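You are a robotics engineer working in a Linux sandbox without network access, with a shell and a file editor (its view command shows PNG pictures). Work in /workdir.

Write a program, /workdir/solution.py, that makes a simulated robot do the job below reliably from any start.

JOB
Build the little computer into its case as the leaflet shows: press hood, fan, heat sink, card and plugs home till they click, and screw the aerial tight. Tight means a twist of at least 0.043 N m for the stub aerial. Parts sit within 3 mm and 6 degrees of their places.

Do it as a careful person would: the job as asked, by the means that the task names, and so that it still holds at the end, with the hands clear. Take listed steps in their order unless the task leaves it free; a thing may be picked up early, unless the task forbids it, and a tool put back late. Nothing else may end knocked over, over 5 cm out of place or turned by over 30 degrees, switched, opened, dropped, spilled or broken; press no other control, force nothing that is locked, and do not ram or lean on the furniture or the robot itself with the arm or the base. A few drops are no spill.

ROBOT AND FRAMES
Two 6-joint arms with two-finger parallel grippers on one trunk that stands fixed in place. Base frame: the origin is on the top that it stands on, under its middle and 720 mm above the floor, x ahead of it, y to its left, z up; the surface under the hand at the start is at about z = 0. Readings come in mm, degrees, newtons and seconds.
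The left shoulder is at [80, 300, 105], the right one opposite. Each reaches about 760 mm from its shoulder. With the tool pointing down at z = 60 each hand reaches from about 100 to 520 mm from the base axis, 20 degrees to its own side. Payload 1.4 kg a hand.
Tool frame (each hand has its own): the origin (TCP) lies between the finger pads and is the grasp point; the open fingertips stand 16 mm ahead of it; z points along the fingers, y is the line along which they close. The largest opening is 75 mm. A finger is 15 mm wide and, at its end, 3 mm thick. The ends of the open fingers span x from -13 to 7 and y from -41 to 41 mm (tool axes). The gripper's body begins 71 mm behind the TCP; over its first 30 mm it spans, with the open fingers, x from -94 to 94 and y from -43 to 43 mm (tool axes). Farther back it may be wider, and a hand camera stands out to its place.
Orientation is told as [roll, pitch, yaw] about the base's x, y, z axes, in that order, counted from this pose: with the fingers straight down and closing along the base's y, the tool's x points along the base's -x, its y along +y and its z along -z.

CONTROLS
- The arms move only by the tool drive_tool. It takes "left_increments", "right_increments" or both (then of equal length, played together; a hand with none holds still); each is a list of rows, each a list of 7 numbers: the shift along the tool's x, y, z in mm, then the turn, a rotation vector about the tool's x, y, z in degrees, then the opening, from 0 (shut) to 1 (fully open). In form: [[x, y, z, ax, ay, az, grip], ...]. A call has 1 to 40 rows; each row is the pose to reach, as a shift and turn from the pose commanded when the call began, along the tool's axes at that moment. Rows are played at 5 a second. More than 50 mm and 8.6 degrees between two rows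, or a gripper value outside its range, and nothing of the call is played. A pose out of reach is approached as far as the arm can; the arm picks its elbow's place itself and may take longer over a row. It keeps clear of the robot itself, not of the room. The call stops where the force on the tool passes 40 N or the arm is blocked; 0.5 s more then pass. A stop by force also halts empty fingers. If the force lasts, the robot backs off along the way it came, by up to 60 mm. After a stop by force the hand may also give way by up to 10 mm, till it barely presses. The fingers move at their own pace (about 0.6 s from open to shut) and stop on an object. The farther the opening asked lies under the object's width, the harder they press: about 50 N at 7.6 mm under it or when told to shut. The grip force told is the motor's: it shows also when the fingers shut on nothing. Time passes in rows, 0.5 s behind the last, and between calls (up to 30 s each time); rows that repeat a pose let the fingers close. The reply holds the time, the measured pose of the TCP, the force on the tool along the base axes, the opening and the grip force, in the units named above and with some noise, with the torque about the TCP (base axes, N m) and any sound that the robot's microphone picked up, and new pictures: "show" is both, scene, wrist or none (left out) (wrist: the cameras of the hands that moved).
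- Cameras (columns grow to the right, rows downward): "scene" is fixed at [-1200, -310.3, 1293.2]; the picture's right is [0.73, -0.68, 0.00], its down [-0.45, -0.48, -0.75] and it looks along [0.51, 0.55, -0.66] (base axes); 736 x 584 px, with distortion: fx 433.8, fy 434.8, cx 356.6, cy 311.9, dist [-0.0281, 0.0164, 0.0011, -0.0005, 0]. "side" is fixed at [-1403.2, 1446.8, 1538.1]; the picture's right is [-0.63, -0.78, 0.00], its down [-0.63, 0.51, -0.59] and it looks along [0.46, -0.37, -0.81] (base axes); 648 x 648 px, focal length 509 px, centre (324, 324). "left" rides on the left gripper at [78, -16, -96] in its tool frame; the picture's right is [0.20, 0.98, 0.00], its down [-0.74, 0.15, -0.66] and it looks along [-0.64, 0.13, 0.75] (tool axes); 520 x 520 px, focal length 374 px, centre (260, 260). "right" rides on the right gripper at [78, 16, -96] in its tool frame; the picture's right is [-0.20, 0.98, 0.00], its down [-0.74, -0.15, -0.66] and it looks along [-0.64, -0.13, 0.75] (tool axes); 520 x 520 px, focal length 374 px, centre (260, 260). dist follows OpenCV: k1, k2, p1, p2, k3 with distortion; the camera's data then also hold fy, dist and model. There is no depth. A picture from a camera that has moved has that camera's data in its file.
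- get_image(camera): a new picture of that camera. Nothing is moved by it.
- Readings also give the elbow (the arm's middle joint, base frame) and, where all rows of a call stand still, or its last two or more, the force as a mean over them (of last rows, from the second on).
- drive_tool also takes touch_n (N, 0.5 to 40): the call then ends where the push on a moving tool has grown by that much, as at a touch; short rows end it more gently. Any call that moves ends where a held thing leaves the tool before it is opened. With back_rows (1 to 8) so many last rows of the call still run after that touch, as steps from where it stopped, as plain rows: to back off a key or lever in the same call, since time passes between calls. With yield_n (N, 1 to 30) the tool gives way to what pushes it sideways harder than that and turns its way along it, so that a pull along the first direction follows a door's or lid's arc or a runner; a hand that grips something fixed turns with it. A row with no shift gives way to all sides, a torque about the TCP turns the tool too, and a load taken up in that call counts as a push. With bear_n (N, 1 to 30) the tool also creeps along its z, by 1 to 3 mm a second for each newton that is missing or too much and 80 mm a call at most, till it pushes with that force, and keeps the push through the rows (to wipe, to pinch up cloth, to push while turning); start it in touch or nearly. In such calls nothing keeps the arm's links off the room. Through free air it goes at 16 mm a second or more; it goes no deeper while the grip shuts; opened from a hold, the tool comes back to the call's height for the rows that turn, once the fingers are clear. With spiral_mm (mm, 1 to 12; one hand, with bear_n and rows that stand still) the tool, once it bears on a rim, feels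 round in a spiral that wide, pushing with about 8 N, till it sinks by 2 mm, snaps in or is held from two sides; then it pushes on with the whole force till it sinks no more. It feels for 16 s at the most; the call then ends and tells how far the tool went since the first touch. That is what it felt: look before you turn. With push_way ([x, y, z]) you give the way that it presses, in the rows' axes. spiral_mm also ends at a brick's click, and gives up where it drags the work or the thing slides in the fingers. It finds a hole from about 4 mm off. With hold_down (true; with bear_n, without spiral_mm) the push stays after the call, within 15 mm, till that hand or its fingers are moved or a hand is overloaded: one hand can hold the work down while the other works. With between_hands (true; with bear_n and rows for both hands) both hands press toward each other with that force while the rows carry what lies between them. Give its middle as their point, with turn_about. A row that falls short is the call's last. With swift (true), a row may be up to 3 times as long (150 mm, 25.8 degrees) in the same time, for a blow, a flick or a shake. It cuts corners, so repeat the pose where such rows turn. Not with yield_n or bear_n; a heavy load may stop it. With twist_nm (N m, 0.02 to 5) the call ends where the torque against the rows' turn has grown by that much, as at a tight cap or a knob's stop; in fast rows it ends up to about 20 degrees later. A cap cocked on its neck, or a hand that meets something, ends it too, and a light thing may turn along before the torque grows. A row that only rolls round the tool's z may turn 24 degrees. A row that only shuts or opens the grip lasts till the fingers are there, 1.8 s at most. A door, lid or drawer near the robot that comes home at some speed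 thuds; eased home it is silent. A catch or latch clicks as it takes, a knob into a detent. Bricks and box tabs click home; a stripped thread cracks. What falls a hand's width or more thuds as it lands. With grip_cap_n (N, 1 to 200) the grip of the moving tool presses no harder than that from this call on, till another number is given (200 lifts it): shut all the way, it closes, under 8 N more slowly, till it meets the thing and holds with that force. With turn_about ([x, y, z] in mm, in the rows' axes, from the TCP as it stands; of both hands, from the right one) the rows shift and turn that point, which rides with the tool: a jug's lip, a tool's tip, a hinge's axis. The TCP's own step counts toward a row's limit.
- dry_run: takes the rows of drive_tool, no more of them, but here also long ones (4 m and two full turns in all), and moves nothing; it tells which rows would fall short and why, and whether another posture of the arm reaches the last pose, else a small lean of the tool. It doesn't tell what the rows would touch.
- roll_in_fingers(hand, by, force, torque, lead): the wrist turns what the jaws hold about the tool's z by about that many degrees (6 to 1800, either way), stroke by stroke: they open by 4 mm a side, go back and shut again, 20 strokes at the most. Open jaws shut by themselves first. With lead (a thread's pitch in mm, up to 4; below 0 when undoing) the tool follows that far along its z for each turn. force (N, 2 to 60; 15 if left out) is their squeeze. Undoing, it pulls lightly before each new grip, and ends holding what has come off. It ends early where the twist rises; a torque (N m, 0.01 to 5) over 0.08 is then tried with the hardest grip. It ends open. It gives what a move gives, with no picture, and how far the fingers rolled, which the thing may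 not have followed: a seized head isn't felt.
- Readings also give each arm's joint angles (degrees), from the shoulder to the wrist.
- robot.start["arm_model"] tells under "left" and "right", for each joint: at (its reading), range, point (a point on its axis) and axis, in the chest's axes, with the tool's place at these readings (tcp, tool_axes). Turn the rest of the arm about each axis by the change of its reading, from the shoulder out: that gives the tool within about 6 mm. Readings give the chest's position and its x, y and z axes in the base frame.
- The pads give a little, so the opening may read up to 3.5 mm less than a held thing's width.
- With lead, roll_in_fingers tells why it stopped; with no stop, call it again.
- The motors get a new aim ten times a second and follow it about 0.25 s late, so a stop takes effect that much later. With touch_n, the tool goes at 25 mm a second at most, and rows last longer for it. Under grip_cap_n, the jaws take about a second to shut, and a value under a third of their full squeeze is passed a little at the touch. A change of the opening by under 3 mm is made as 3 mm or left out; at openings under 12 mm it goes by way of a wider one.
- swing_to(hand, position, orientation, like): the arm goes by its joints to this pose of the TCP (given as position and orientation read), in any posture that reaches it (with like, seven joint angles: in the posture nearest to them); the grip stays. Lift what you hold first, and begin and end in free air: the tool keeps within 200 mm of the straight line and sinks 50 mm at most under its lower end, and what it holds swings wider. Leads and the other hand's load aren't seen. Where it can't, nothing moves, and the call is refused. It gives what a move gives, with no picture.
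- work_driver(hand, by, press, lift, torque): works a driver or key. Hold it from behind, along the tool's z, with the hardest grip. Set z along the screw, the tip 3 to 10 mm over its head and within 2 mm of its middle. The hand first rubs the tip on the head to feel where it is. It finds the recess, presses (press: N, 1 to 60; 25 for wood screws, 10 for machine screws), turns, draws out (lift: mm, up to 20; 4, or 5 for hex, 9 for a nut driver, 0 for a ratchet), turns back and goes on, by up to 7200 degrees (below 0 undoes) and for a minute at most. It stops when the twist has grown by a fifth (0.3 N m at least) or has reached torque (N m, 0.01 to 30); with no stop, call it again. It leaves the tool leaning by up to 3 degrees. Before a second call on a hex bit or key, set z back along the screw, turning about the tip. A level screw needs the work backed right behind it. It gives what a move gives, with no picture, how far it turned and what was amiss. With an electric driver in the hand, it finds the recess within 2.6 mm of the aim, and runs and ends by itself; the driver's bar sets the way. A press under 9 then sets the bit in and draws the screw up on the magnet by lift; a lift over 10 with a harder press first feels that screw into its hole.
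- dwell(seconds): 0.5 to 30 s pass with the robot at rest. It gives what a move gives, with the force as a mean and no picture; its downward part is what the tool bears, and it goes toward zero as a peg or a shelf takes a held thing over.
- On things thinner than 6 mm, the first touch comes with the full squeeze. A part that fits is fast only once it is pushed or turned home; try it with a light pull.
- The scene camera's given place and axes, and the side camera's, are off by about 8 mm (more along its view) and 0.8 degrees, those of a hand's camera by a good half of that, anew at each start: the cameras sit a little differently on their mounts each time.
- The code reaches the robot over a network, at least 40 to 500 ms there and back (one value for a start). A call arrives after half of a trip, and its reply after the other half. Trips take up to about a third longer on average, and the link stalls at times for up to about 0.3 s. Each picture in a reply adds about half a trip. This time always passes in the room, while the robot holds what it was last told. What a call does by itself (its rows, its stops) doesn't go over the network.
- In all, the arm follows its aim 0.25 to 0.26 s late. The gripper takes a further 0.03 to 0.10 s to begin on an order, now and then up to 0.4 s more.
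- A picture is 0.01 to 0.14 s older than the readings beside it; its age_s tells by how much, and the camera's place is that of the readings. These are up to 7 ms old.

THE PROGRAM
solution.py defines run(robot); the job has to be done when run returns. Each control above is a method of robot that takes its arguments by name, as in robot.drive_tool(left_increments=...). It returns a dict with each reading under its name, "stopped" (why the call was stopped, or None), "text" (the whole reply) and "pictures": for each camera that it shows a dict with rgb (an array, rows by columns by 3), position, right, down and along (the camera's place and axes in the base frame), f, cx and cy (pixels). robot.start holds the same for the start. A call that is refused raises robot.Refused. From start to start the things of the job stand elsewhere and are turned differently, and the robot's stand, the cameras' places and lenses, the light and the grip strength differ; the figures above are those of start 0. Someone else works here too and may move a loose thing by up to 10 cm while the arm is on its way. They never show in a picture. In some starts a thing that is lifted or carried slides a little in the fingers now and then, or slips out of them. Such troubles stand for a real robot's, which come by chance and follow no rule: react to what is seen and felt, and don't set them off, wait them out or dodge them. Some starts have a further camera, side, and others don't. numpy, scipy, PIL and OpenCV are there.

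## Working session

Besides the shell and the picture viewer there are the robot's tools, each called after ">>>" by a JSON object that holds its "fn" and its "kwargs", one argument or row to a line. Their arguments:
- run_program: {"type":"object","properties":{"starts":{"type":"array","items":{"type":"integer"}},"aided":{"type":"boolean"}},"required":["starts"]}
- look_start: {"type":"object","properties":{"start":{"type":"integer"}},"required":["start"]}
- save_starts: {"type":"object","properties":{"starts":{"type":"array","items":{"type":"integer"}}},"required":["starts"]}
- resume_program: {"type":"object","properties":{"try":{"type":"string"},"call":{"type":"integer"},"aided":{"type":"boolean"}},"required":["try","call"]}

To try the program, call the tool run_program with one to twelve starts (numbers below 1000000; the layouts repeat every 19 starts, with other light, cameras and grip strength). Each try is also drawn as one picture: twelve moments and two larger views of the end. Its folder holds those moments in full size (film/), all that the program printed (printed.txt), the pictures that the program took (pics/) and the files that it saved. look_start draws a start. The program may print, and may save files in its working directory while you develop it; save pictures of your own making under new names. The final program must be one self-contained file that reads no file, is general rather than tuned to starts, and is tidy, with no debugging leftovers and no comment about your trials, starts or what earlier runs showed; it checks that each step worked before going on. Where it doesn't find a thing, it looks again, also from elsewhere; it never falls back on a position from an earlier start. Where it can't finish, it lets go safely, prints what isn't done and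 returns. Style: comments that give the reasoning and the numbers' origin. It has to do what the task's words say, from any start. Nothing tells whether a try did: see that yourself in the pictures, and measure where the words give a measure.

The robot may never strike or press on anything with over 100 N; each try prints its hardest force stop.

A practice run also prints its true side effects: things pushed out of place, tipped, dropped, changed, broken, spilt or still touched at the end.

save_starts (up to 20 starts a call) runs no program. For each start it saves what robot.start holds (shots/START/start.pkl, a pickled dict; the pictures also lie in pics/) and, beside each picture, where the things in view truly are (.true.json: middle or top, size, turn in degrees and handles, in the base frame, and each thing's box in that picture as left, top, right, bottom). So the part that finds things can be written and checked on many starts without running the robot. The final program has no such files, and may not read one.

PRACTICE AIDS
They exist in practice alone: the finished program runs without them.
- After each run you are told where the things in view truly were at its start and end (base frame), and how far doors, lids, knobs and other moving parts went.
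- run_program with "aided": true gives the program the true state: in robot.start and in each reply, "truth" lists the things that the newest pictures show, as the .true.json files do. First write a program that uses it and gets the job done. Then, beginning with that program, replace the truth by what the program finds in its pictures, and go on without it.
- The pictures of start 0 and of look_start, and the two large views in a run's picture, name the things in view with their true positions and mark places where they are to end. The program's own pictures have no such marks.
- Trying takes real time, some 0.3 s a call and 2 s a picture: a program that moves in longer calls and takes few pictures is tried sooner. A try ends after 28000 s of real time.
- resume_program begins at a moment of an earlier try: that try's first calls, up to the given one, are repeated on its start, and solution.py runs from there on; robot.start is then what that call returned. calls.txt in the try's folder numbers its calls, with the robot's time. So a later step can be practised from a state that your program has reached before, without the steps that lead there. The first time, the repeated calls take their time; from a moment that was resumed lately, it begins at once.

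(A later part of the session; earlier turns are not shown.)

View /tmp/a.png

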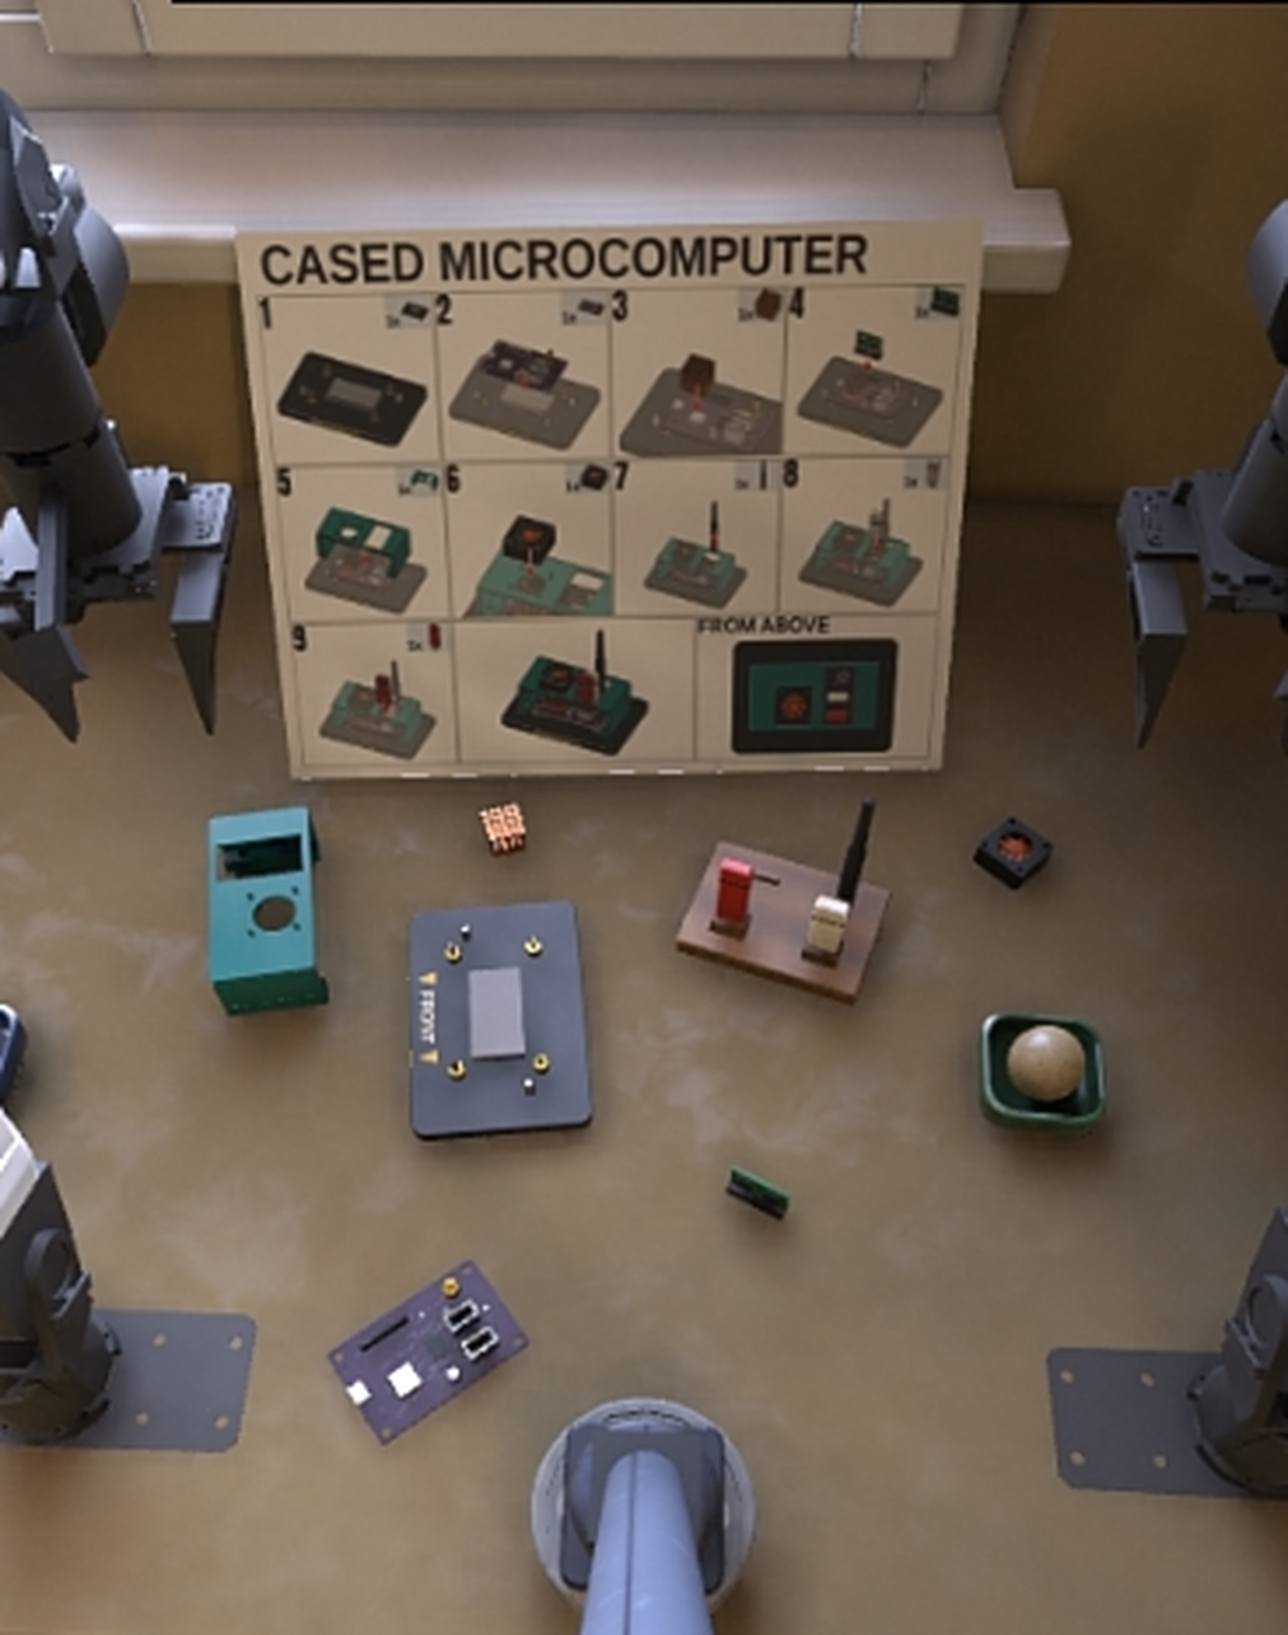

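View /workdir/runs/002_start7/pics/000_scene.png

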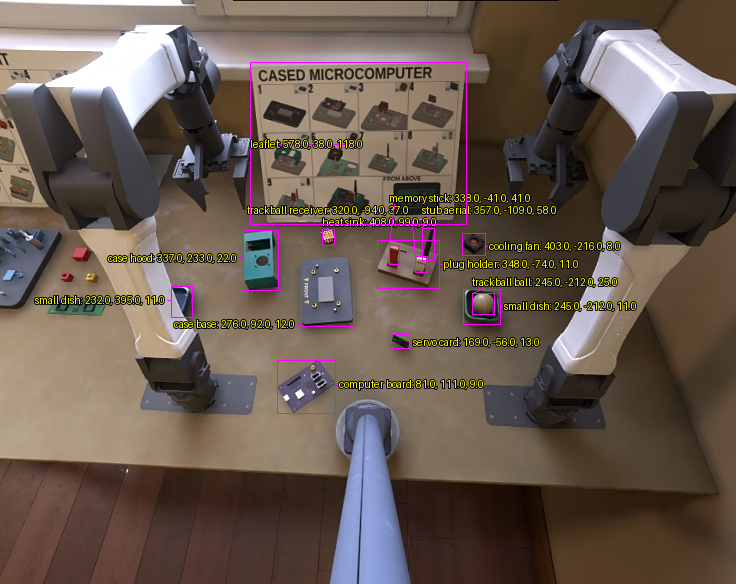

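```bash
cd /workdir; ls -R runs | head -30; python3 -c "
import pickle
for s in range(20):
    d=pickle.load(open(f'shots/{s}/start.pkl','rb'))
    print(s,[k for k in d if not k.startswith(('left','right'))], d['pictures']['left']['f'], d['pictures']['right']['f'], d['pictures']['left']['rgb'].shape, d['pictures']['scene']['position'], d['right_joint angles'])
"
```

```text
runs:
002_start7

runs/002_start7:
pics

runs/002_start7/pics:
000_left.json
000_left.png
000_right.json
000_right.png
000_scene.json
000_scene.png
000_side.json
000_side.png
0 ['stopped', 'text', 'time_s', 'chest position', 'chest axes', 'pictures', 'arm_model'] 373.7 373.7 (520, 520, 3) [-1200.   -310.3  1293.2] [0.6, 25.3, 0.0, 73.7, 81.4, 89.5, 0.7]
1 ['stopped', 'text', 'time_s', 'chest position', 'chest axes', 'pictures', 'arm_model'] 373.7 373.7 (520, 520, 3) [-1092.6  1089.1  1445.4] [0.6, 25.4, 0.0, 73.6, 81.7, 89.3, -0.2]
2 ['stopped', 'text', 'time_s', 'chest position', 'chest axes', 'pictures', 'arm_model'] 373.7 373.7 (520, 520, 3) [-1311.8  -335.2  1200. ] [0.5, 25.4, 0.0, 73.7, 81.5, 89.3, 0.8]
3 ['stopped', 'text', 'time_s', 'chest position', 'chest axes', 'pictures', 'arm_model'] 373.7 373.7 (520, 520, 3) [-1020.7  1475.5  1204.1] [0.4, 25.3, 0.0, 73.7, 81.7, 89.4, 0.8]
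4 ['stopped', 'text', 'time_s', 'chest position', 'chest axes', 'pictures', 'arm_model'] 373.7 373.7 (520, 520, 3) [ 634.9  -98.8 1267.2] [0.6, 25.2, 0.0, 73.6, 81.4, 89.3, 0.9]
5 ['stopped', 'text', 'time_s', 'chest position', 'chest axes', 'pictures', 'arm_model'] 373.7 373.7 (520, 520, 3) [-109.2 -728.5 1432.7] [0.4, 25.2, 0.0, 73.8, 81.6, 89.4, 0.8]
6 ['stopped', 'text', 'time_s', 'chest position', 'chest axes', 'pictures', 'arm_model'] 373.7 373.7 (520, 520, 3) [-366.7 -472.5 1428. ] [0.6, 25.4, 0.0, 73.7, 81.6, 89.3, 0.7]
7 ['stopped', 'text', 'time_s', 'chest position', 'chest axes', 'head pan, tilt', 'pictures', 'arm_model'] 373.7 373.7 (520, 520, 3) [-92.2   2.9 615.8] [0.4, 25.3, 0.0, 73.5, 81.6, 89.5, 0.8]
8 ['stopped', 'text', 'time_s', 'chest position', 'chest axes', 'pictures', 'arm_model'] 373.7 373.7 (520, 520, 3) [-1086.4  2349.5  1551.6] [0.6, 25.1, 0.0, 73.8, 81.4, 89.4, 0.9]
9 ['stopped', 'text', 'time_s', 'chest position', 'chest axes', 'pictures', 'arm_model'] 373.7 373.7 (520, 520, 3) [-1689.1  1952.6   616.5] [0.4, 24.2, 0.0, 73.6, 81.6, 89.3, 0.7]
10 ['stopped', 'text', 'time_s', 'chest position', 'chest axes', 'pictures', 'arm_model'] 373.7 373.7 (520, 520, 3) [-1194.5  -320.1  1289.2] [0.6, 25.2, 0.0, 73.8, 81.5, 89.5, 0.8]
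11 ['stopped', 'text', 'time_s', 'chest position', 'chest axes', 'pictures', 'arm_model'] 373.7 373.7 (520, 520, 3) [-1682.5  1911.6  1478.1] [0.6, 25.3, 0.0, 73.7, 81.5, 89.5, 0.8]
12 ['stopped', 'text', 'time_s', 'chest position', 'chest axes', 'pictures', 'arm_model'] 373.7 373.7 (520, 520, 3) [ 465.9  656.5 1478.6] [0.5, 25.2, 0.0, 73.7, 81.5, 89.4, 0.8]
13 ['stopped', 'text', 'time_s', 'chest position', 'chest axes', 'pictures', 'arm_model'] 373.7 373.7 (520, 520, 3) [-1330.   2034.5  1134.6] [0.6, 25.3, 0.0, 73.6, 81.6, 89.3, 0.7]
14 ['stopped', 'text', 'time_s', 'chest position', 'chest axes', 'pictures', 'arm_model'] 373.7 373.7 (520, 520, 3) [-1645.9  1973.7   570.5] [0.5, 25.3, 0.0, 73.7, 81.5, 89.4, 0.7]
15 ['stopped', 'text', 'time_s', 'chest position', 'chest axes', 'pictures', 'arm_model'] 373.7 373.7 (520, 520, 3) [-724.  1115.5 1458.6] [-58.8, 2.0, 0.0, 102.8, 76.1, 90.5, -58.4]
16 ['stopped', 'text', 'time_s', 'chest position', 'chest axes', 'pictures', 'arm_model'] 373.7 373.7 (520, 520, 3) [-1302.1  1623.1  1477.9] [0.6, 25.3, 0.0, 73.6, 81.7, 89.4, 0.5]
17 ['stopped', 'text', 'time_s', 'chest position', 'chest axes', 'pictures', 'arm_model'] 373.7 373.7 (520, 520, 3) [-959.7 -295.  1457.9] [0.6, 25.4, 0.0, 73.6, 81.5, 89.3, 0.8]
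18 ['stopped', 'text', 'time_s', 'chest position', 'chest axes', 'pictures', 'arm_model'] 373.7 373.7 (520, 520, 3) [-1042.9  1429.5  1243.4] [0.6, 25.3, 0.0, 73.6, 81.5, 89.3, 0.8]
19 ['stopped', 'text', 'time_s', 'chest position', 'chest axes', 'pictures', 'arm_model'] 373.7 373.7 (520, 520, 3) [ 474.3  -47.6 1363.5] [0.6, 25.3, 0.0, 73.7, 81.4, 89.5, 0.7]
```

```bash
mkdir -p /workdir/dev && cd /workdir && cat > dev/kin.py <<'EOF'
import numpy as np
from scipy.spatial.transform import Rotation as Rot
DOWN=np.diag([-1.,1.,-1.])
def rv(v): return Rot.from_rotvec(np.radians(v)).as_matrix()
def vr(R): return np.degrees(Rot.from_matrix(R).as_rotvec())
def Rz(a): return rv([0,0,a])
def T(R=np.eye(3),p=(0,0,0)):
    M=np.eye(4);M[:3,:3]=R;M[:3,3]=p;return M
def inv(M): return T(M[:3,:3].T,-M[:3,:3].T@M[:3,3])
def rpy(o): return Rot.from_euler('xyz',o,degrees=True).as_matrix()@DOWN
def to_rpy(R): return Rot.from_matrix(R@DOWN.T).as_euler('xyz',degrees=True)
def pose(r,h): return T(rpy(r[h+'_orientation']),r[h+'_position'])
def campose(p): return T(np.c_[p['right'],p['down'],p['along']],p['position'])
class Kin:
    def __init__(s,start,h):
        m=start['arm_model'][h]; k=[0,1,3,4,5,6]
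        s.at=np.array(m['at'])[k]; s.rng=np.array(m['range'])[k]
        s.pt=np.array(m['point'])[k]+start['chest position']; s.ax=np.array(m['axis'])[k]
        s.ax/=np.linalg.norm(s.ax,axis=1)[:,None]
        u,_,v=np.linalg.svd(np.array(m['tool_axes']).T)
        s.T0=T(u@v,np.array(m['tcp'])+start['chest position'])
    def fk(s,q,jac=False):
        M=np.eye(4);P=[];A=[]
        for i in range(6):
            P.append(M[:3,:3]@s.pt[i]+M[:3,3]);A.append(M[:3,:3]@s.ax[i])
            R=rv(s.ax[i]*(q[i]-s.at[i])); M=M@T(R,s.pt[i]-R@s.pt[i])
        M=M@s.T0
        if not jac: return M
        P=np.array(P);A=np.array(A)
        return M,np.r_[np.cross(A,M[:3,3]-P).T*np.pi/180,A.T],P
    def ik(s,G,q0=None):
        q=np.array(s.at if q0 is None else q0,float)
        for _ in range(60):
            M,J,_=s.fk(q,True)
            e=np.r_[G[:3,3]-M[:3,3],vr(G[:3,:3]@M[:3,:3].T)]
            if np.abs(e).max()<.01: break
            W=np.array([1,1,1,4,4,4.])
            Jw=J*W[:,None]
            d=np.linalg.solve(Jw.T@Jw+.05*np.eye(6),Jw.T@(e*W))
            q+=d*min(1,20/np.abs(d).max())
        ok=np.abs(e).max()<.1 and (q>s.rng[:,0]).all() and (q<s.rng[:,1]).all()
        return q,ok
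EOF
python3 - <<'EOF'
import sys,pickle; sys.path.insert(0,'/workdir/dev')
from kin import *
np.set_printoptions(precision=2,suppress=True,linewidth=150)
for s in (0,7,15):
  d=pickle.load(open(f'/workdir/shots/{s}/start.pkl','rb'))
  for h in('left','right'):
    K=Kin(d,h); P=pose(d,h)
    print(inv(P)@K.fk(K.at))
    print(inv(P)@campose(d['pictures'][h]))
K=Kin(d,'left')
for z in (10,60,120,200):
  for yaw in (0,60,90,115):
    r=[x for x in range(0,700,10) if K.ik(T(Rz(yaw)@DOWN,[60+x,300,z]),K.ik(T(Rz(yaw/2)@DOWN,[360,300,z]))[0])[1]]
    print(z,yaw,min(r),max(r))
EOF
```

```text
[[ 1.   0.  -0.   0. ]
 [-0.   1.  -0.  -0.2]
 [ 0.   0.   1.   0. ]
 [ 0.   0.   0.   1. ]]
[[  0.2   -0.74  -0.64  78.29]
 [  0.98   0.16   0.13 -15.94]
 [  0.    -0.66   0.75 -96.37]
 [  0.     0.     0.     1.  ]]
[[ 1.  0.  0.  0.]
 [-0.  1. -0.  0.]
 [-0.  0.  1.  0.]
 [ 0.  0.  0.  1.]]
[[ -0.2   -0.74  -0.64  79.  ]
 [  0.98  -0.15  -0.13  15.61]
 [  0.    -0.66   0.75 -96.82]
 [  0.     0.     0.     1.  ]]
[[ 1.  -0.   0.   0. ]
 [ 0.   1.  -0.  -0.1]
 [-0.   0.   1.  -0.1]
 [ 0.   0.   0.   1. ]]
[[  0.2   -0.74  -0.64  77.69]
 [  0.98   0.15   0.13 -16.48]
 [  0.    -0.66   0.75 -96.5 ]
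 [  0.     0.     0.     1.  ]]
[[ 1.   0.  -0.   0.1]
 [-0.   1.  -0.  -0.1]
 [ 0.   0.   1.  -0. ]
 [ 0.   0.   0.   1. ]]
[[ -0.2   -0.74  -0.64  78.86]
 [  0.98  -0.15  -0.13  17.  ]
 [  0.    -0.66   0.75 -96.87]
 [  0.     0.     0.     1.  ]]
[[ 1.   0.   0.   0. ]
 [-0.   1.  -0.  -0.1]
 [-0.   0.   1.  -0.2]
 [ 0.   0.   0.   1. ]]
[[  0.2   -0.74  -0.64  78.63]
 [  0.98   0.15   0.13 -16.24]
 [  0.    -0.66   0.75 -96.5 ]
 [  0.     0.     0.     1.  ]]
[[ 1.  -0.  -0.   0.1]
 [ 0.   1.   0.  -0. ]
 [ 0.  -0.   1.  -0.1]
 [ 0.   0.   0.   1. ]]
[[ -0.2   -0.74  -0.64  78.14]
 [  0.98  -0.15  -0.13  15.94]
 [  0.    -0.66   0.75 -96.88]
 [  0.     0.     0.     1.  ]]
10 0 0 460
10 60 0 490
10 90 0 510
10 115 0 530
60 0 10 440
60 60 10 460
60 90 20 480
60 115 50 500
120 0 60 390
120 60 70 410
120 90 90 430
120 115 110 450Traceback (most recent call last):
  File "<stdin>", line 14, in <module>
ValueError: min() iterable argument is empty
```

```bash
cd /workdir && cat > dev/rec.py <<'EOF'
"""Development recorder: wraps the robot, keeps every call and reply."""
import pickle,os,time
class Rec:
    def __init__(s,robot,name='log.pkl'):
        s._r=robot; s.start=robot.start; s.Refused=robot.Refused
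        s.f=open(name,'wb'); s.put('start',{},robot.start); s.n=0
    def put(s,*a): pickle.dump(a,s.f); s.f.flush()
    def note(s,tag,**kw): s.put('note',dict(tag=tag),kw)
    def __getattr__(s,n):
        fn=getattr(s._r,n)
        def call(**kw):
            r=fn(**kw); s.n+=1; s.put(n,kw,r); return r
        return call
def load(p):
    out=[]
    with open(p,'rb') as f:
        while True:
            try: out.append(pickle.load(f))
            except Exception: break
    return out
EOF
cat > dev/arm0.py <<'EOF'
from kin import *
class Arm:
    def __init__(s,robot,h):
        s.robot=robot;s.h=h;s.K=Kin(robot.start,h);s.r=robot.start
        s.cmd=pose(s.r,h);s.g=1.
        s.cam=inv(s.cmd)@campose(robot.start['pictures'][h])
    @property
    def q(s): return np.array(s.r[s.h+'_joint angles'])[[0,1,3,4,5,6]]
    @property
    def P(s): return pose(s.r,s.h)
    def rows(s,poses,**kw):
        for i in range(0,len(poses),40):
            rows=[]
            for G in poses[i:i+40]:
                D=inv(s.cmd)@G; rows.append([float(x) for x in np.r_[D[:3,3],vr(D[:3,:3]),s.g]])
            k=dict(kw)
            if i+40<len(poses): k.pop('show',None)
            s.r=s.robot.drive_tool(**{s.h+'_increments':rows},**k)
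            s.cmd=G
            if s.r['stopped']: print('STOP',s.r['stopped']); break
        return s.r
    def line(s,G,mm=30,deg=7,hold=0,**kw):
        w=vr(G[:3,:3]@s.cmd[:3,:3].T); d=G[:3,3]-s.cmd[:3,3]
        n=int(max(1,np.ceil(np.linalg.norm(d)/mm),np.ceil(np.linalg.norm(w)/deg)))
        return s.rows([T(rv(w*t)@s.cmd[:3,:3],s.cmd[:3,3]+d*t) for t in np.arange(1,n+1)/n]+[G]*hold,**kw)
    def joint(s,G,hold=0,**kw):
        q0,_=s.K.ik(s.cmd,s.q)
        best=None
        az=np.degrees(np.arctan2(G[1,3]-s.K.pt[0][1],G[0,3]-s.K.pt[0][0]))*s.K.ax[0][2]
        for roll in (0,-90,90):
            q1,ok=s.K.ik(G,[az,25,75,78,90,roll])
            if ok: break
        if not ok: print('no ik',G[:3,3].round(),q1.round()); return None
        n=1
        while True:
            ps=[s.K.fk(q0+(q1-q0)*t) for t in np.arange(n+1)/n]
            if all(np.linalg.norm(a[:3,3]-b[:3,3])<40 and np.linalg.norm(vr(a[:3,:3].T@b[:3,:3]))<8 for a,b in zip(ps,ps[1:])): break
            n+=1
        return s.rows(ps[1:]+[G]*hold,**kw)
    def view(s,pt,d,az,el,up=0):
        """tool pose for camera looking at pt from distance d; az heading of view, el = angle below horizontal"""
        a,e=np.radians([az,el])
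        z=np.array([np.cos(a)*np.cos(e),np.sin(a)*np.cos(e),-np.sin(e)])
        y=np.array([np.cos(a)*np.sin(e),np.sin(a)*np.sin(e),np.cos(e)])
        C=T(np.c_[np.cross(y,z),y,z]@rv([-up,0,0]),np.array(pt)-d*z)
        return C@inv(s.cam)
EOF
cat > solution.py <<'EOF'
import sys,os; sys.path.insert(0,'/workdir/dev')
from arm0 import *
from rec import Rec
np.set_printoptions(precision=1,suppress=True,linewidth=150)
def run(robot):
    print(os.getcwd(), dir(robot))
    robot=Rec(robot)
    print(robot.start.get('truth'))
    A=Arm(robot,'right')
    def go(G):
        r=A.joint(G,hold=2,show='wrist')
        if r: print(G[:3,3],to_rpy(G[:3,:3]),'->',r['right_position'],r['right_orientation'],r['right_ft_force'],r['time_s'])
        return r
    r=go(T(rv([0,-20,0])@DOWN,[380,-250,200]))
    print(r['text'])
    go(A.view([520,38,120],380,25,35,up=15))
    for y in (-90,38,150):
        for z,x in ((60,495),(170,550)):
            go(A.view([x,y,z],230,np.degrees(np.arctan2(y+300,420))*.7,35,up=15))
EOF
```

```text
(no output)
```

>>> {"fn": "run_program", "kwargs": {
  "starts": [7],
  "aided": true
}}

```text
start 7: the program ran to its end; ended at 6 s after 3 calls; force stops 0; side effects: none; picture: runs/003_start7/film.png
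truly, at the start (base frame, mm): case base middle [276.0, 92.0, 12.0], turned -173.0 degrees; computer board middle [81.0, 111.0, 9.0], turned -52.0 degrees; heat sink middle [408.0, 99.0, 9.0], turned 108.0 degrees; servo card middle [169.0, -56.0, 13.0], turned -117.0 degrees; case hood middle [337.0, 233.0, 22.0], turned 11.0 degrees; cooling fan middle [403.0, -216.0, 8.0], turned -134.0 degrees; stub aerial middle [357.0, -109.0, 58.0], turned -109.0 degrees; trackball receiver middle [320.0, -94.0, 37.0], turned -109.0 degrees; memory stick middle [338.0, -41.0, 41.0], turned -109.0 degrees; trackball ball middle [245.0, -212.0, 25.0], turned 8.0 degrees; small dish middle [245.0, -212.0, 11.0], turned -94.0 degrees; small dish middle [232.0, 395.0, 11.0], turned -90.0 degrees; wrist rest middle [307.0, 480.0, 12.0], turned 0.0 degrees; plug holder middle [348.0, -74.0, 11.0], turned -109.0 degrees; key cap middle [347.0, 570.0, 8.0], turned -90.0 degrees; leaflet middle [578.0, 38.0, 118.0], turned -87.0 degrees
truly, at the end (base frame, mm): case base middle [276.0, 92.0, 12.0], turned -173.0 degrees; computer board middle [81.0, 111.0, 9.0], turned -52.0 degrees; heat sink middle [408.0, 99.0, 9.0], turned 108.0 degrees; servo card middle [169.0, -56.0, 13.0], turned -117.0 degrees; case hood middle [337.0, 233.0, 22.0], turned 11.0 degrees; cooling fan middle [403.0, -216.0, 8.0], turned -134.0 degrees; stub aerial middle [357.0, -109.0, 58.0], turned -109.0 degrees; trackball receiver middle [320.0, -94.0, 37.0], turned -109.0 degrees; memory stick middle [338.0, -41.0, 41.0], turned -109.0 degrees; leaflet middle [578.0, 38.0, 118.0], turned -87.0 degrees; plug holder middle [348.0, -74.0, 11.0], turned -109.0 degrees; small dish middle [232.0, 395.0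, 11.0], turned -90.0 degrees; wrist rest middle [307.0, 480.0, 12.0], turned 0.0 degrees; key cap middle [347.0, 570.0, 8.0], turned -90.0 degrees; trackball ball middle [245.0, -212.0, 25.0], turned 8.0 degrees; small dish middle [245.0, -212.0, 11.0], turned -94.0 degrees
': 'memory stick', 'centre': [338.0, -41.0, 41.0], 'size': [18.0, 8.0, 57.0], 'yaw': -109.0, 'tilt': 0, 'foot_top_z': [12.0, 69.0]}, {'name': 'trackball ball', 'centre': [245.0, -212.0, 25.0], 'size': [40.0, 40.0, 40.0], 'yaw': 8.0, 'tilt': 0, 'foot_top_z': [5.0, 45.0]}, {'name': 'small dish', 'centre': [245.0, -212.0, 11.0], 'size': [66.0, 66.0, 22.0], 'yaw': -94.0, 'tilt': 0, 'foot_top_z': [0.0, 22.0]}, {'name': 'small dish', 'centre': [232.0, 395.0, 11.0], 'size': [66.0, 66.0, 22.0], 'yaw': -90.0, 'tilt': 0, 'foot_top_z': [0.0, 22.0]}, {'name': 'wrist rest', 'centre': [307.0, 480.0, 12.0], 'size': [120.0, 38.0, 24.0], 'yaw': 0.0, 'tilt': 0, 'foot_top_z': [0.0, 24.0]}, {'name': 'plug holder', 'centre': [348.0, -74.0, 11.0], 'size': [110.0, 80.0, 22.0], 'yaw': -109.0, 'tilt': 0, 'foot_top_z': [0.0, 22.0]}, {'name': 'key cap', 'centre': [347.0, 570.0, 8.0], 'size': [26.0, 26.0, 15.0], 'yaw': -90.0, 'tilt': 0, 'foot_top_z': [0.0, 15.0]}, {'name': 'leaflet', 'centre': [578.0, 38.0, 118.0], 'size': [420.0, 235.0, 236.0], 'yaw': -87.0, 'tilt': 0, 'foot_top_z': [0.0, 236.0]}]
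[ 380. -250.  200.] [  0. -20.   0.] -> [381.2, -250.6, 198.6] [0.0, -19.4, 0.5] [2.9, 1.1, 2.7] 1.6
time_s: 1.6
left_position: [397.3, 293.8, 117.2]
left_orientation: [-0.7, 0.3, 0.2]
left_ft_force: [0.6, -0.9, -0.2]
left_mean force: [0.1, 0.18, -0.14]
left_wrist_torque: [-0.01, 0.02, 0.0]
left_opening: 74.9
left_finger_force: 0.1
left_joint angles: [0.6, 24.8, 0.0, 76.1, 79.4, 89.2, 0.8]
left_elbow: [190.9, 299.0, 344.9]
right_position: [381.2, -250.6, 198.6]
right_orientation: [0.0, -19.4, 0.5]
right_ft_force: [2.9, 1.1, 2.7]
right_mean force: [3.77, 0.26, 3.25]
right_wrist_torque: [0.0, 0.08, 0.07]
right_opening: 74.9
right_finger_force: 0.0
right_joint angles: [9.1, 5.5, 0.0, 81.6, 73.7, 92.9, 8.2]
right_elbow: [105.1, -293.1, 368.1]
right joints allow a turn about the tool's z of: [110.0, -130.0]
chest position: [-0.0, -0.0, 105.0]
chest axes: [[1.0, 0.0, 0.0], [0.0, 1.0, 0.0], [0.0, 0.0, 1.0]]
head pan, tilt: [2.4, 63.0]
no ik [345. -44. 292.] [ 45.  26.  31.  95. 100.   6.]
[ 427.9 -113.2  146.1] [ -6.3 -28.3  31.9] -> [424.9, -114.1, 154.5] [-5.3, -29.3, 30.9] [0.0, -1.0, 1.3] 3.7
no ik [ 483. -113.  256.] [26. 39. 24. 88. 93. -6.]
[432.2   5.1 146.1] [ -6.3 -28.3  40.5] -> [430.3, 2.4, 150.1] [-6.4, -29.2, 41.4] [-6.0, -4.9, -3.5] 5.5
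no ik [487.   5. 256.] [37. 56. -4. 93. 95. -3.]
no ik [436. 111. 146.] [50. 65.  3. 83. 98.  3.]
no ik [491. 111. 256.] [45. 61. -5. 83. 96. -2.]
```

```bash
cd /workdir; ls -R runs/003_start7; head -c 600 runs/003_start7/printed.txt; cat runs/003_start7/calls.txt; cat > dev/sheet.py <<'EOF'
import sys,cv2,numpy as np
def sheet(ims,cols,out='/tmp/a.png',scale=1):
    ims=[cv2.resize(i,None,fx=scale,fy=scale,interpolation=cv2.INTER_CUBIC if scale>1 else cv2.INTER_AREA) for i in ims]
    h=max(i.shape[0] for i in ims);w=max(i.shape[1] for i in ims)
    W=np.zeros((h*((len(ims)+cols-1)//cols),w*cols,3),np.uint8)
    for k,i in enumerate(ims): W[k//cols*h:k//cols*h+i.shape[0],k%cols*w:k%cols*w+i.shape[1]]=i
    cv2.imwrite(out,W)
if __name__=='__main__':
    ims=[]
    for f in sys.argv[3:]:
        i=cv2.imread(f); cv2.putText(i,f.split('/')[-1][:-4],(4,14),0,.45,(0,255,255),1); ims.append(i)
    sheet(ims,int(sys.argv[1]),scale=float(sys.argv[2]))
EOF
python3 -c "
import cv2,glob,sys
sys.path.insert(0,'dev'); from sheet import *
f=sorted(glob.glob('runs/003_start7/pics/*right.png'))[-2:]
sheet([cv2.imread(x)[::-1,::-1] for x in f],2,scale=1.8)"
```

```text
runs/003_start7:
calls.txt
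film
film.png
log.pkl
pics
printed.txt
solution.py

runs/003_start7/film:
00_0s.png
01_0s.png
02_0s.png
03_6s.png
04_6s.png
05_6s.png
06_6s.png
07_6s.png
08_6s.png
09_6s.png
10_6s.png
11_6s.png

runs/003_start7/pics:
000_left.json
000_left.png
000_right.json
000_right.png
000_scene.json
000_scene.png
000_side.json
000_side.png
001_right.json
001_right.png
002_right.json
002_right.png
003_right.json
003_right.png
/workdir/runs/003_start7 ['Refused', '__class__', '__delattr__', '__dict__', '__dir__', '__doc__', '__eq__', '__firstlineno__', '__format__', '__ge__', '__getattr__', '__getattribute__', '__getstate__', '__gt__', '__hash__', '__init__', '__init_subclass__', '__le__', '__lt__', '__module__', '__ne__', '__new__', '__reduce__', '__reduce_ex__', '__repr__', '__setattr__', '__sizeof__', '__static_attributes__', '__str__', '__subclasshook__', '__weakref__', '_answer', '_n', 'start']
[{'name': 'case base', 'centre': [276.0, 92.0, 12.0], 'size': [150.0, 100.0, 23.0], 'yaw': -173.0, 'tilt': 0, 'foot_to1 1.6 s drive_tool
2 3.7 s drive_tool
3 5.5 s drive_tool
```

View /tmp/a.png

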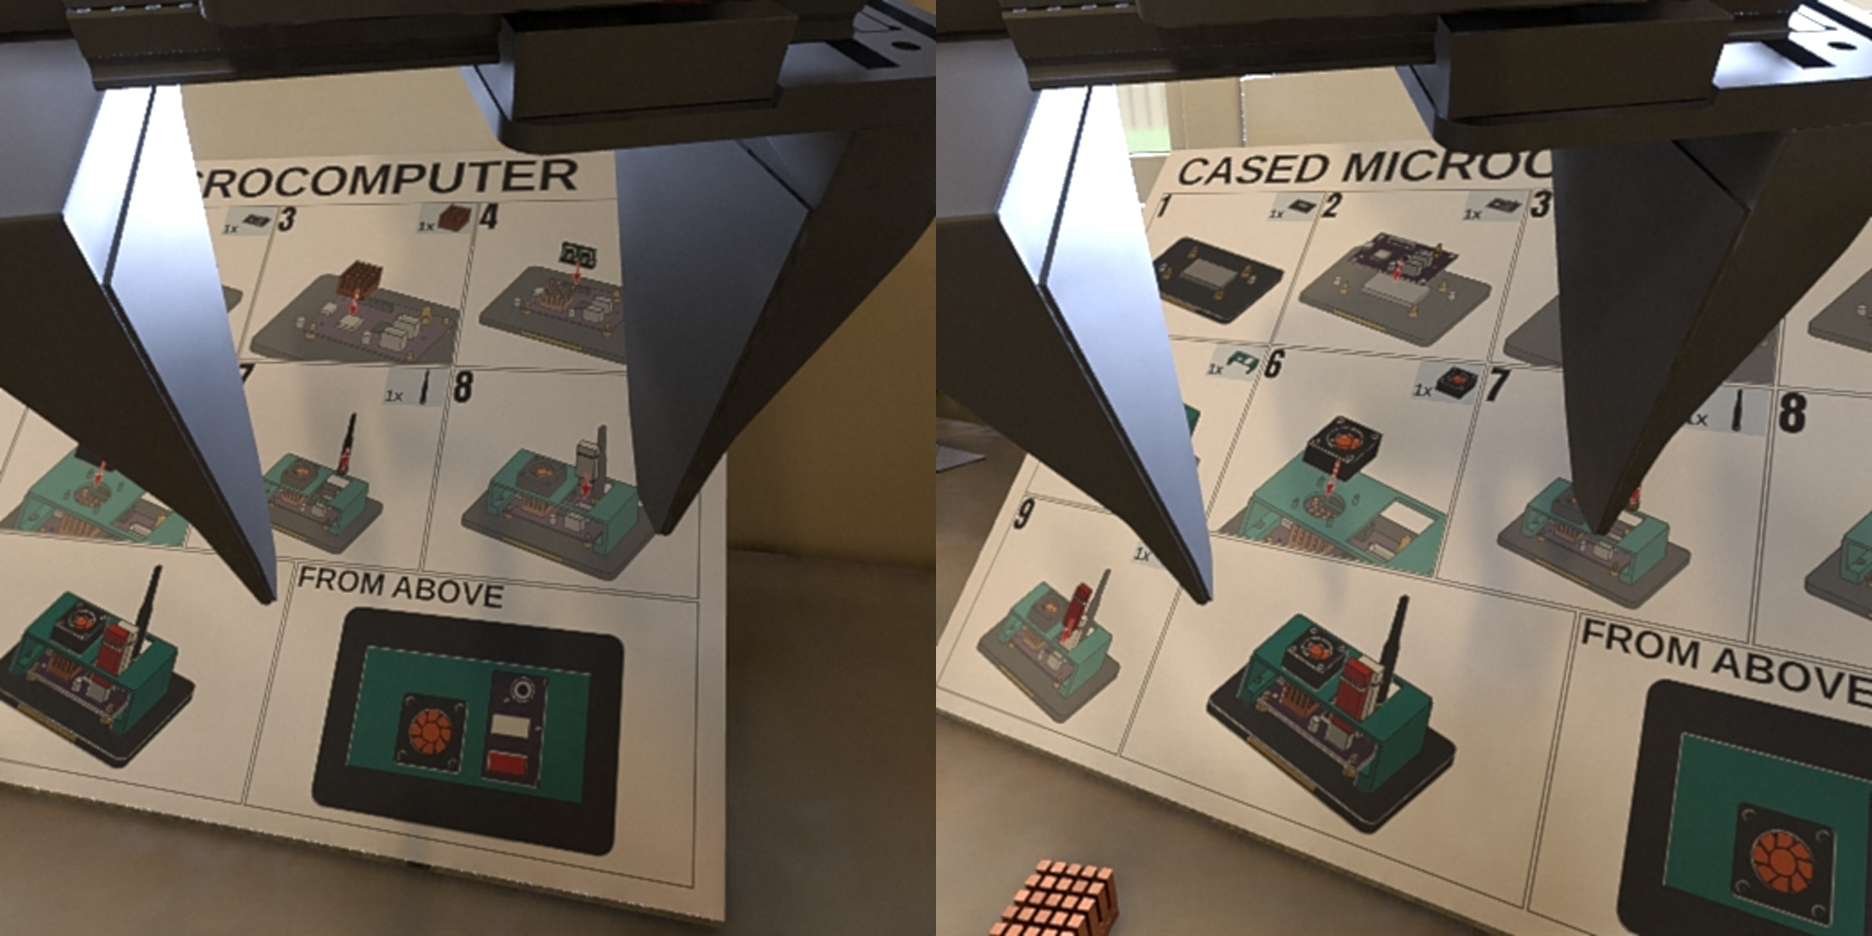

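```bash
cd /workdir && cat >> dev/arm0.py <<'EOF'

def hand_pts():
    p=[]
    for y in (-43,-38,38,43):
        for t in np.linspace(0,1,8):
            z=16-87*t
            for x in (7-20*t,-13-70*t): p.append((x,y,z))
    for x in np.linspace(-94,100,11):
        for y in (-50,-25,0,25,50):
            for z in (-71,-100,-130): 
                if x<0 or z<-71 or x>50: p.append((x,y,z))
    return np.array(p,float)
HP=hand_pts()
def clearance(G,truth):
    P=HP@G[:3,:3].T+G[:3,3]; c=P[:,2].min()
    for t in truth:
        L=(P-t['centre'])@Rz(t['yaw']); h=np.array(t['size'])/2
        if t['name']=='leaflet':
            d=np.maximum.reduce([np.abs(L[:,0])-h[0],(L[:,2]+h[2])*.606-(L[:,1]+h[1])*.795,L[:,2]-h[2]])
        else: d=np.linalg.norm(np.maximum(np.abs(L)-h,0),axis=1)
        c=min(c,d.min())
    c=min(c,np.hypot(P[:,0]+20,P[:,1]).min()-70)
    return c
def ik(A,G):
    az=np.degrees(np.arctan2(G[1,3]-A.K.pt[0][1],G[0,3]-A.K.pt[0][0]))*A.K.ax[0][2]
    for roll in (0,-90,90):
        q1,ok=A.K.ik(G,[az,25,75,78,90,roll])
        if ok and (q1>A.K.rng[:,0]+3).all() and (q1<A.K.rng[:,1]-3).all(): return q1
def safe_go(A,G,truth,clr=14,**kw):
    q1=ik(A,G)
    if q1 is None or clearance(G,truth)<clr: return None
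    q0,_=A.K.ik(A.cmd,A.q)
    def ok(a,b): return all(clearance(A.K.fk(a+(b-a)*t),truth)>clr-3 for t in np.linspace(0,1,15)[1:])
    way=None
    if ok(q0,q1): way=[q0,q1]
    else:
        for d2,d3 in ((-10,-10),(-20,-15),(-30,-20)):
            up=np.array([0,d2,d3,0,0,0])
            w=[q0,q0+up,q1+up,q1]
            if all(ok(a,b) for a,b in zip(w,w[1:])): way=w;break
    if way is None: return None
    ps=[]
    for a,b in zip(way,way[1:]):
        n=1
        while True:
            s=[A.K.fk(a+(b-a)*t) for t in np.arange(n+1)/n]
            if all(np.linalg.norm(a[:3,3]-b[:3,3])<35 and np.linalg.norm(vr(a[:3,:3].T@b[:3,:3]))<8 for a,b in zip(s,s[1:])): break
            n+=1
        ps+=s[1:]
    return A.rows(ps+[G]*3,**kw)
EOF
cat > solution.py <<'EOF'
import sys,os; sys.path.insert(0,'/workdir/dev')
from arm0 import *
from rec import Rec
np.set_printoptions(precision=1,suppress=True,linewidth=150)
def run(robot):
    robot=Rec(robot)
    truth=robot.start['truth']; th={t['name']:t for t in truth}
    arms={h:Arm(robot,h) for h in('left','right')}
    homes={h:arms[h].cmd.copy() for h in arms}
    for h,names in (('right',['cooling fan','plug holder','servo card','case base']),('left',['case hood','heat sink','case base','computer board'])):
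        A=arms[h]
        for n in names:
            c=np.array(th[n]['centre']); b=A.K.pt[0]
            if n=='plug holder': c[2]=40
            az0=np.degrees(np.arctan2(c[1]-b[1],c[0]-b[0]))
            big=max(th[n]['size'])>100
            for daz,el in ((-115,62),(-100,40),(-60,85),(-55,50),(0,35),(0,88),(0,62),(55,50),(60,85),(100,40),(115,62)):
                for d in ((170,190,215) if big else (125,140,155,175)):
                    G=A.view(c,d,az0+daz,el,up=14 if big else 18)
                    r=safe_go(A,G,truth,clr=18,show='wrist')
                    if r:
                        robot.note('view',name=n,h=h); print(robot.n,n,daz,el,d); break
        safe_go(A,T(Rz(0)@DOWN,[300,A.K.pt[0][1]*1.3,130]),truth)
EOF
```

```text
(no output)
```

>>> {"fn": "run_program", "kwargs": {
  "starts": [7],
  "aided": true
}}

```text
start 7: the program ran to its end; ended at 160 s after 46 calls; force stops 0; side effects: none; picture: runs/004_start7/film.png
truly, at the start (base frame, mm): case base middle [276.0, 92.0, 12.0], turned -173.0 degrees; computer board middle [81.0, 111.0, 9.0], turned -52.0 degrees; heat sink middle [408.0, 99.0, 9.0], turned 108.0 degrees; servo card middle [169.0, -56.0, 13.0], turned -117.0 degrees; case hood middle [337.0, 233.0, 22.0], turned 11.0 degrees; cooling fan middle [403.0, -216.0, 8.0], turned -134.0 degrees; stub aerial middle [357.0, -109.0, 58.0], turned -109.0 degrees; trackball receiver middle [320.0, -94.0, 37.0], turned -109.0 degrees; memory stick middle [338.0, -41.0, 41.0], turned -109.0 degrees; trackball ball middle [245.0, -212.0, 25.0], turned 8.0 degrees; small dish middle [245.0, -212.0, 11.0], turned -94.0 degrees; small dish middle [232.0, 395.0, 11.0], turned -90.0 degrees; wrist rest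 middle [307.0, 480.0, 12.0], turned 0.0 degrees; plug holder middle [348.0, -74.0, 11.0], turned -109.0 degrees; key cap middle [347.0, 570.0, 8.0], turned -90.0 degrees; leaflet middle [578.0, 38.0, 118.0], turned -87.0 degrees
truly, at the end (base frame, mm): case base middle [276.0, 92.0, 12.0], turned -173.0 degrees; computer board middle [81.0, 111.0, 9.0], turned -52.0 degrees; heat sink middle [408.0, 99.0, 9.0], turned 108.0 degrees; servo card middle [169.0, -56.0, 13.0], turned -117.0 degrees; case hood middle [337.0, 233.0, 22.0], turned 11.0 degrees; cooling fan middle [403.0, -216.0, 8.0], turned -134.0 degrees; stub aerial middle [357.0, -109.0, 58.0], turned -109.0 degrees; trackball receiver middle [320.0, -94.0, 37.0], turned -109.0 degrees; memory stick middle [338.0, -41.0, 41.0], turned -109.0 degrees; small dish middle [232.0, 395.0, 11.0], turned -90.0 degrees; wrist rest middle [307.0, 480.0, 12.0], turned 0.0 degrees; switch board middle [222.0, 595.0, 7.0], turned -90.0 degrees; key switch middle [287.0, 585.0, 11.0], turned -90.0 degrees; trackball ball middle [245.0, -212.0, 25.0], turned 8.0 degrees; small dish middle [245.0, -212.0, 11.0], turned -94.0 degrees; key cap middle [347.0, 570.0, 8.0], turned -90.0 degrees
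1 cooling fan -115 62 140
2 cooling fan -60 85 155
3 cooling fan 0 35 175
4 cooling fan 0 62 155
5 cooling fan 55 50 140
6 plug holder -115 62 190
7 plug holder -100 40 170
8 plug holder -55 50 215
9 plug holder 55 50 190
10 servo card -115 62 140
11 servo card -60 85 155
12 servo card 0 35 125
13 servo card 0 88 155
14 servo card 0 62 140
15 servo card 55 50 125
16 case base -115 62 170
17 case base -55 50 170
18 case base 0 35 190
19 case base 55 50 170
21 case hood -60 85 190
22 case hood -55 50 190
23 case hood 0 35 215
24 case hood 0 62 190
25 case hood 55 50 190
26 case hood 60 85 190
27 case hood 100 40 190
28 case hood 115 62 190
29 heat sink -55 50 155
30 heat sink 0 35 140
31 heat sink 0 62 155
32 heat sink 55 50 140
33 heat sink 100 40 140
34 heat sink 115 62 140
35 case base -60 85 190
36 case base -55 50 170
37 case base 0 35 190
38 case base 0 62 170
39 case base 55 50 170
40 case base 60 85 190
41 case base 100 40 170
42 case base 115 62 170
43 computer board 0 35 155
44 computer board 55 50 155
45 computer board 60 85 175
```

```bash
cd /workdir; cat > dev/crops.py <<'EOF'
import sys,cv2,glob,numpy as np
sys.path.insert(0,'/workdir/dev'); from sheet import sheet
def crops(run,ids,box=(0,0,520,520),cols=3,scale=1,gain=1.3,out='/tmp/a.png'):
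    ims=[]
    for i in ids:
        for f in sorted(glob.glob(f'/workdir/runs/{run}*/pics/{i:03d}_[lr]*.png')):
            im=cv2.imread(f)[box[1]:box[3],box[0]:box[2]][::-1,::-1]
            im=(255*(im/255.)**(1/gain)).astype(np.uint8)
            im=cv2.resize(im,None,fx=scale,fy=scale,interpolation=cv2.INTER_CUBIC)
            cv2.putText(im,str(i),(4,18),0,.6,(0,255,255),2); ims.append(im)
    sheet(ims,cols,out)
EOF
python3 -c "
import sys; sys.path.insert(0,'dev')
from crops import *
crops('004',[1,2,3,4,5,10,11,12,13,14,15,29,30,31,33],(170,50,350,230),5,2,1.6)
crops('004',[6,7,8,9,43,44],(80,0,440,300),3,1.7,out='/tmp/b.png')
crops('004',[22,23,27,36,37,41],(80,20,440,320),3,1.7,out='/tmp/c.png')
"
```

```text
(no output)
```

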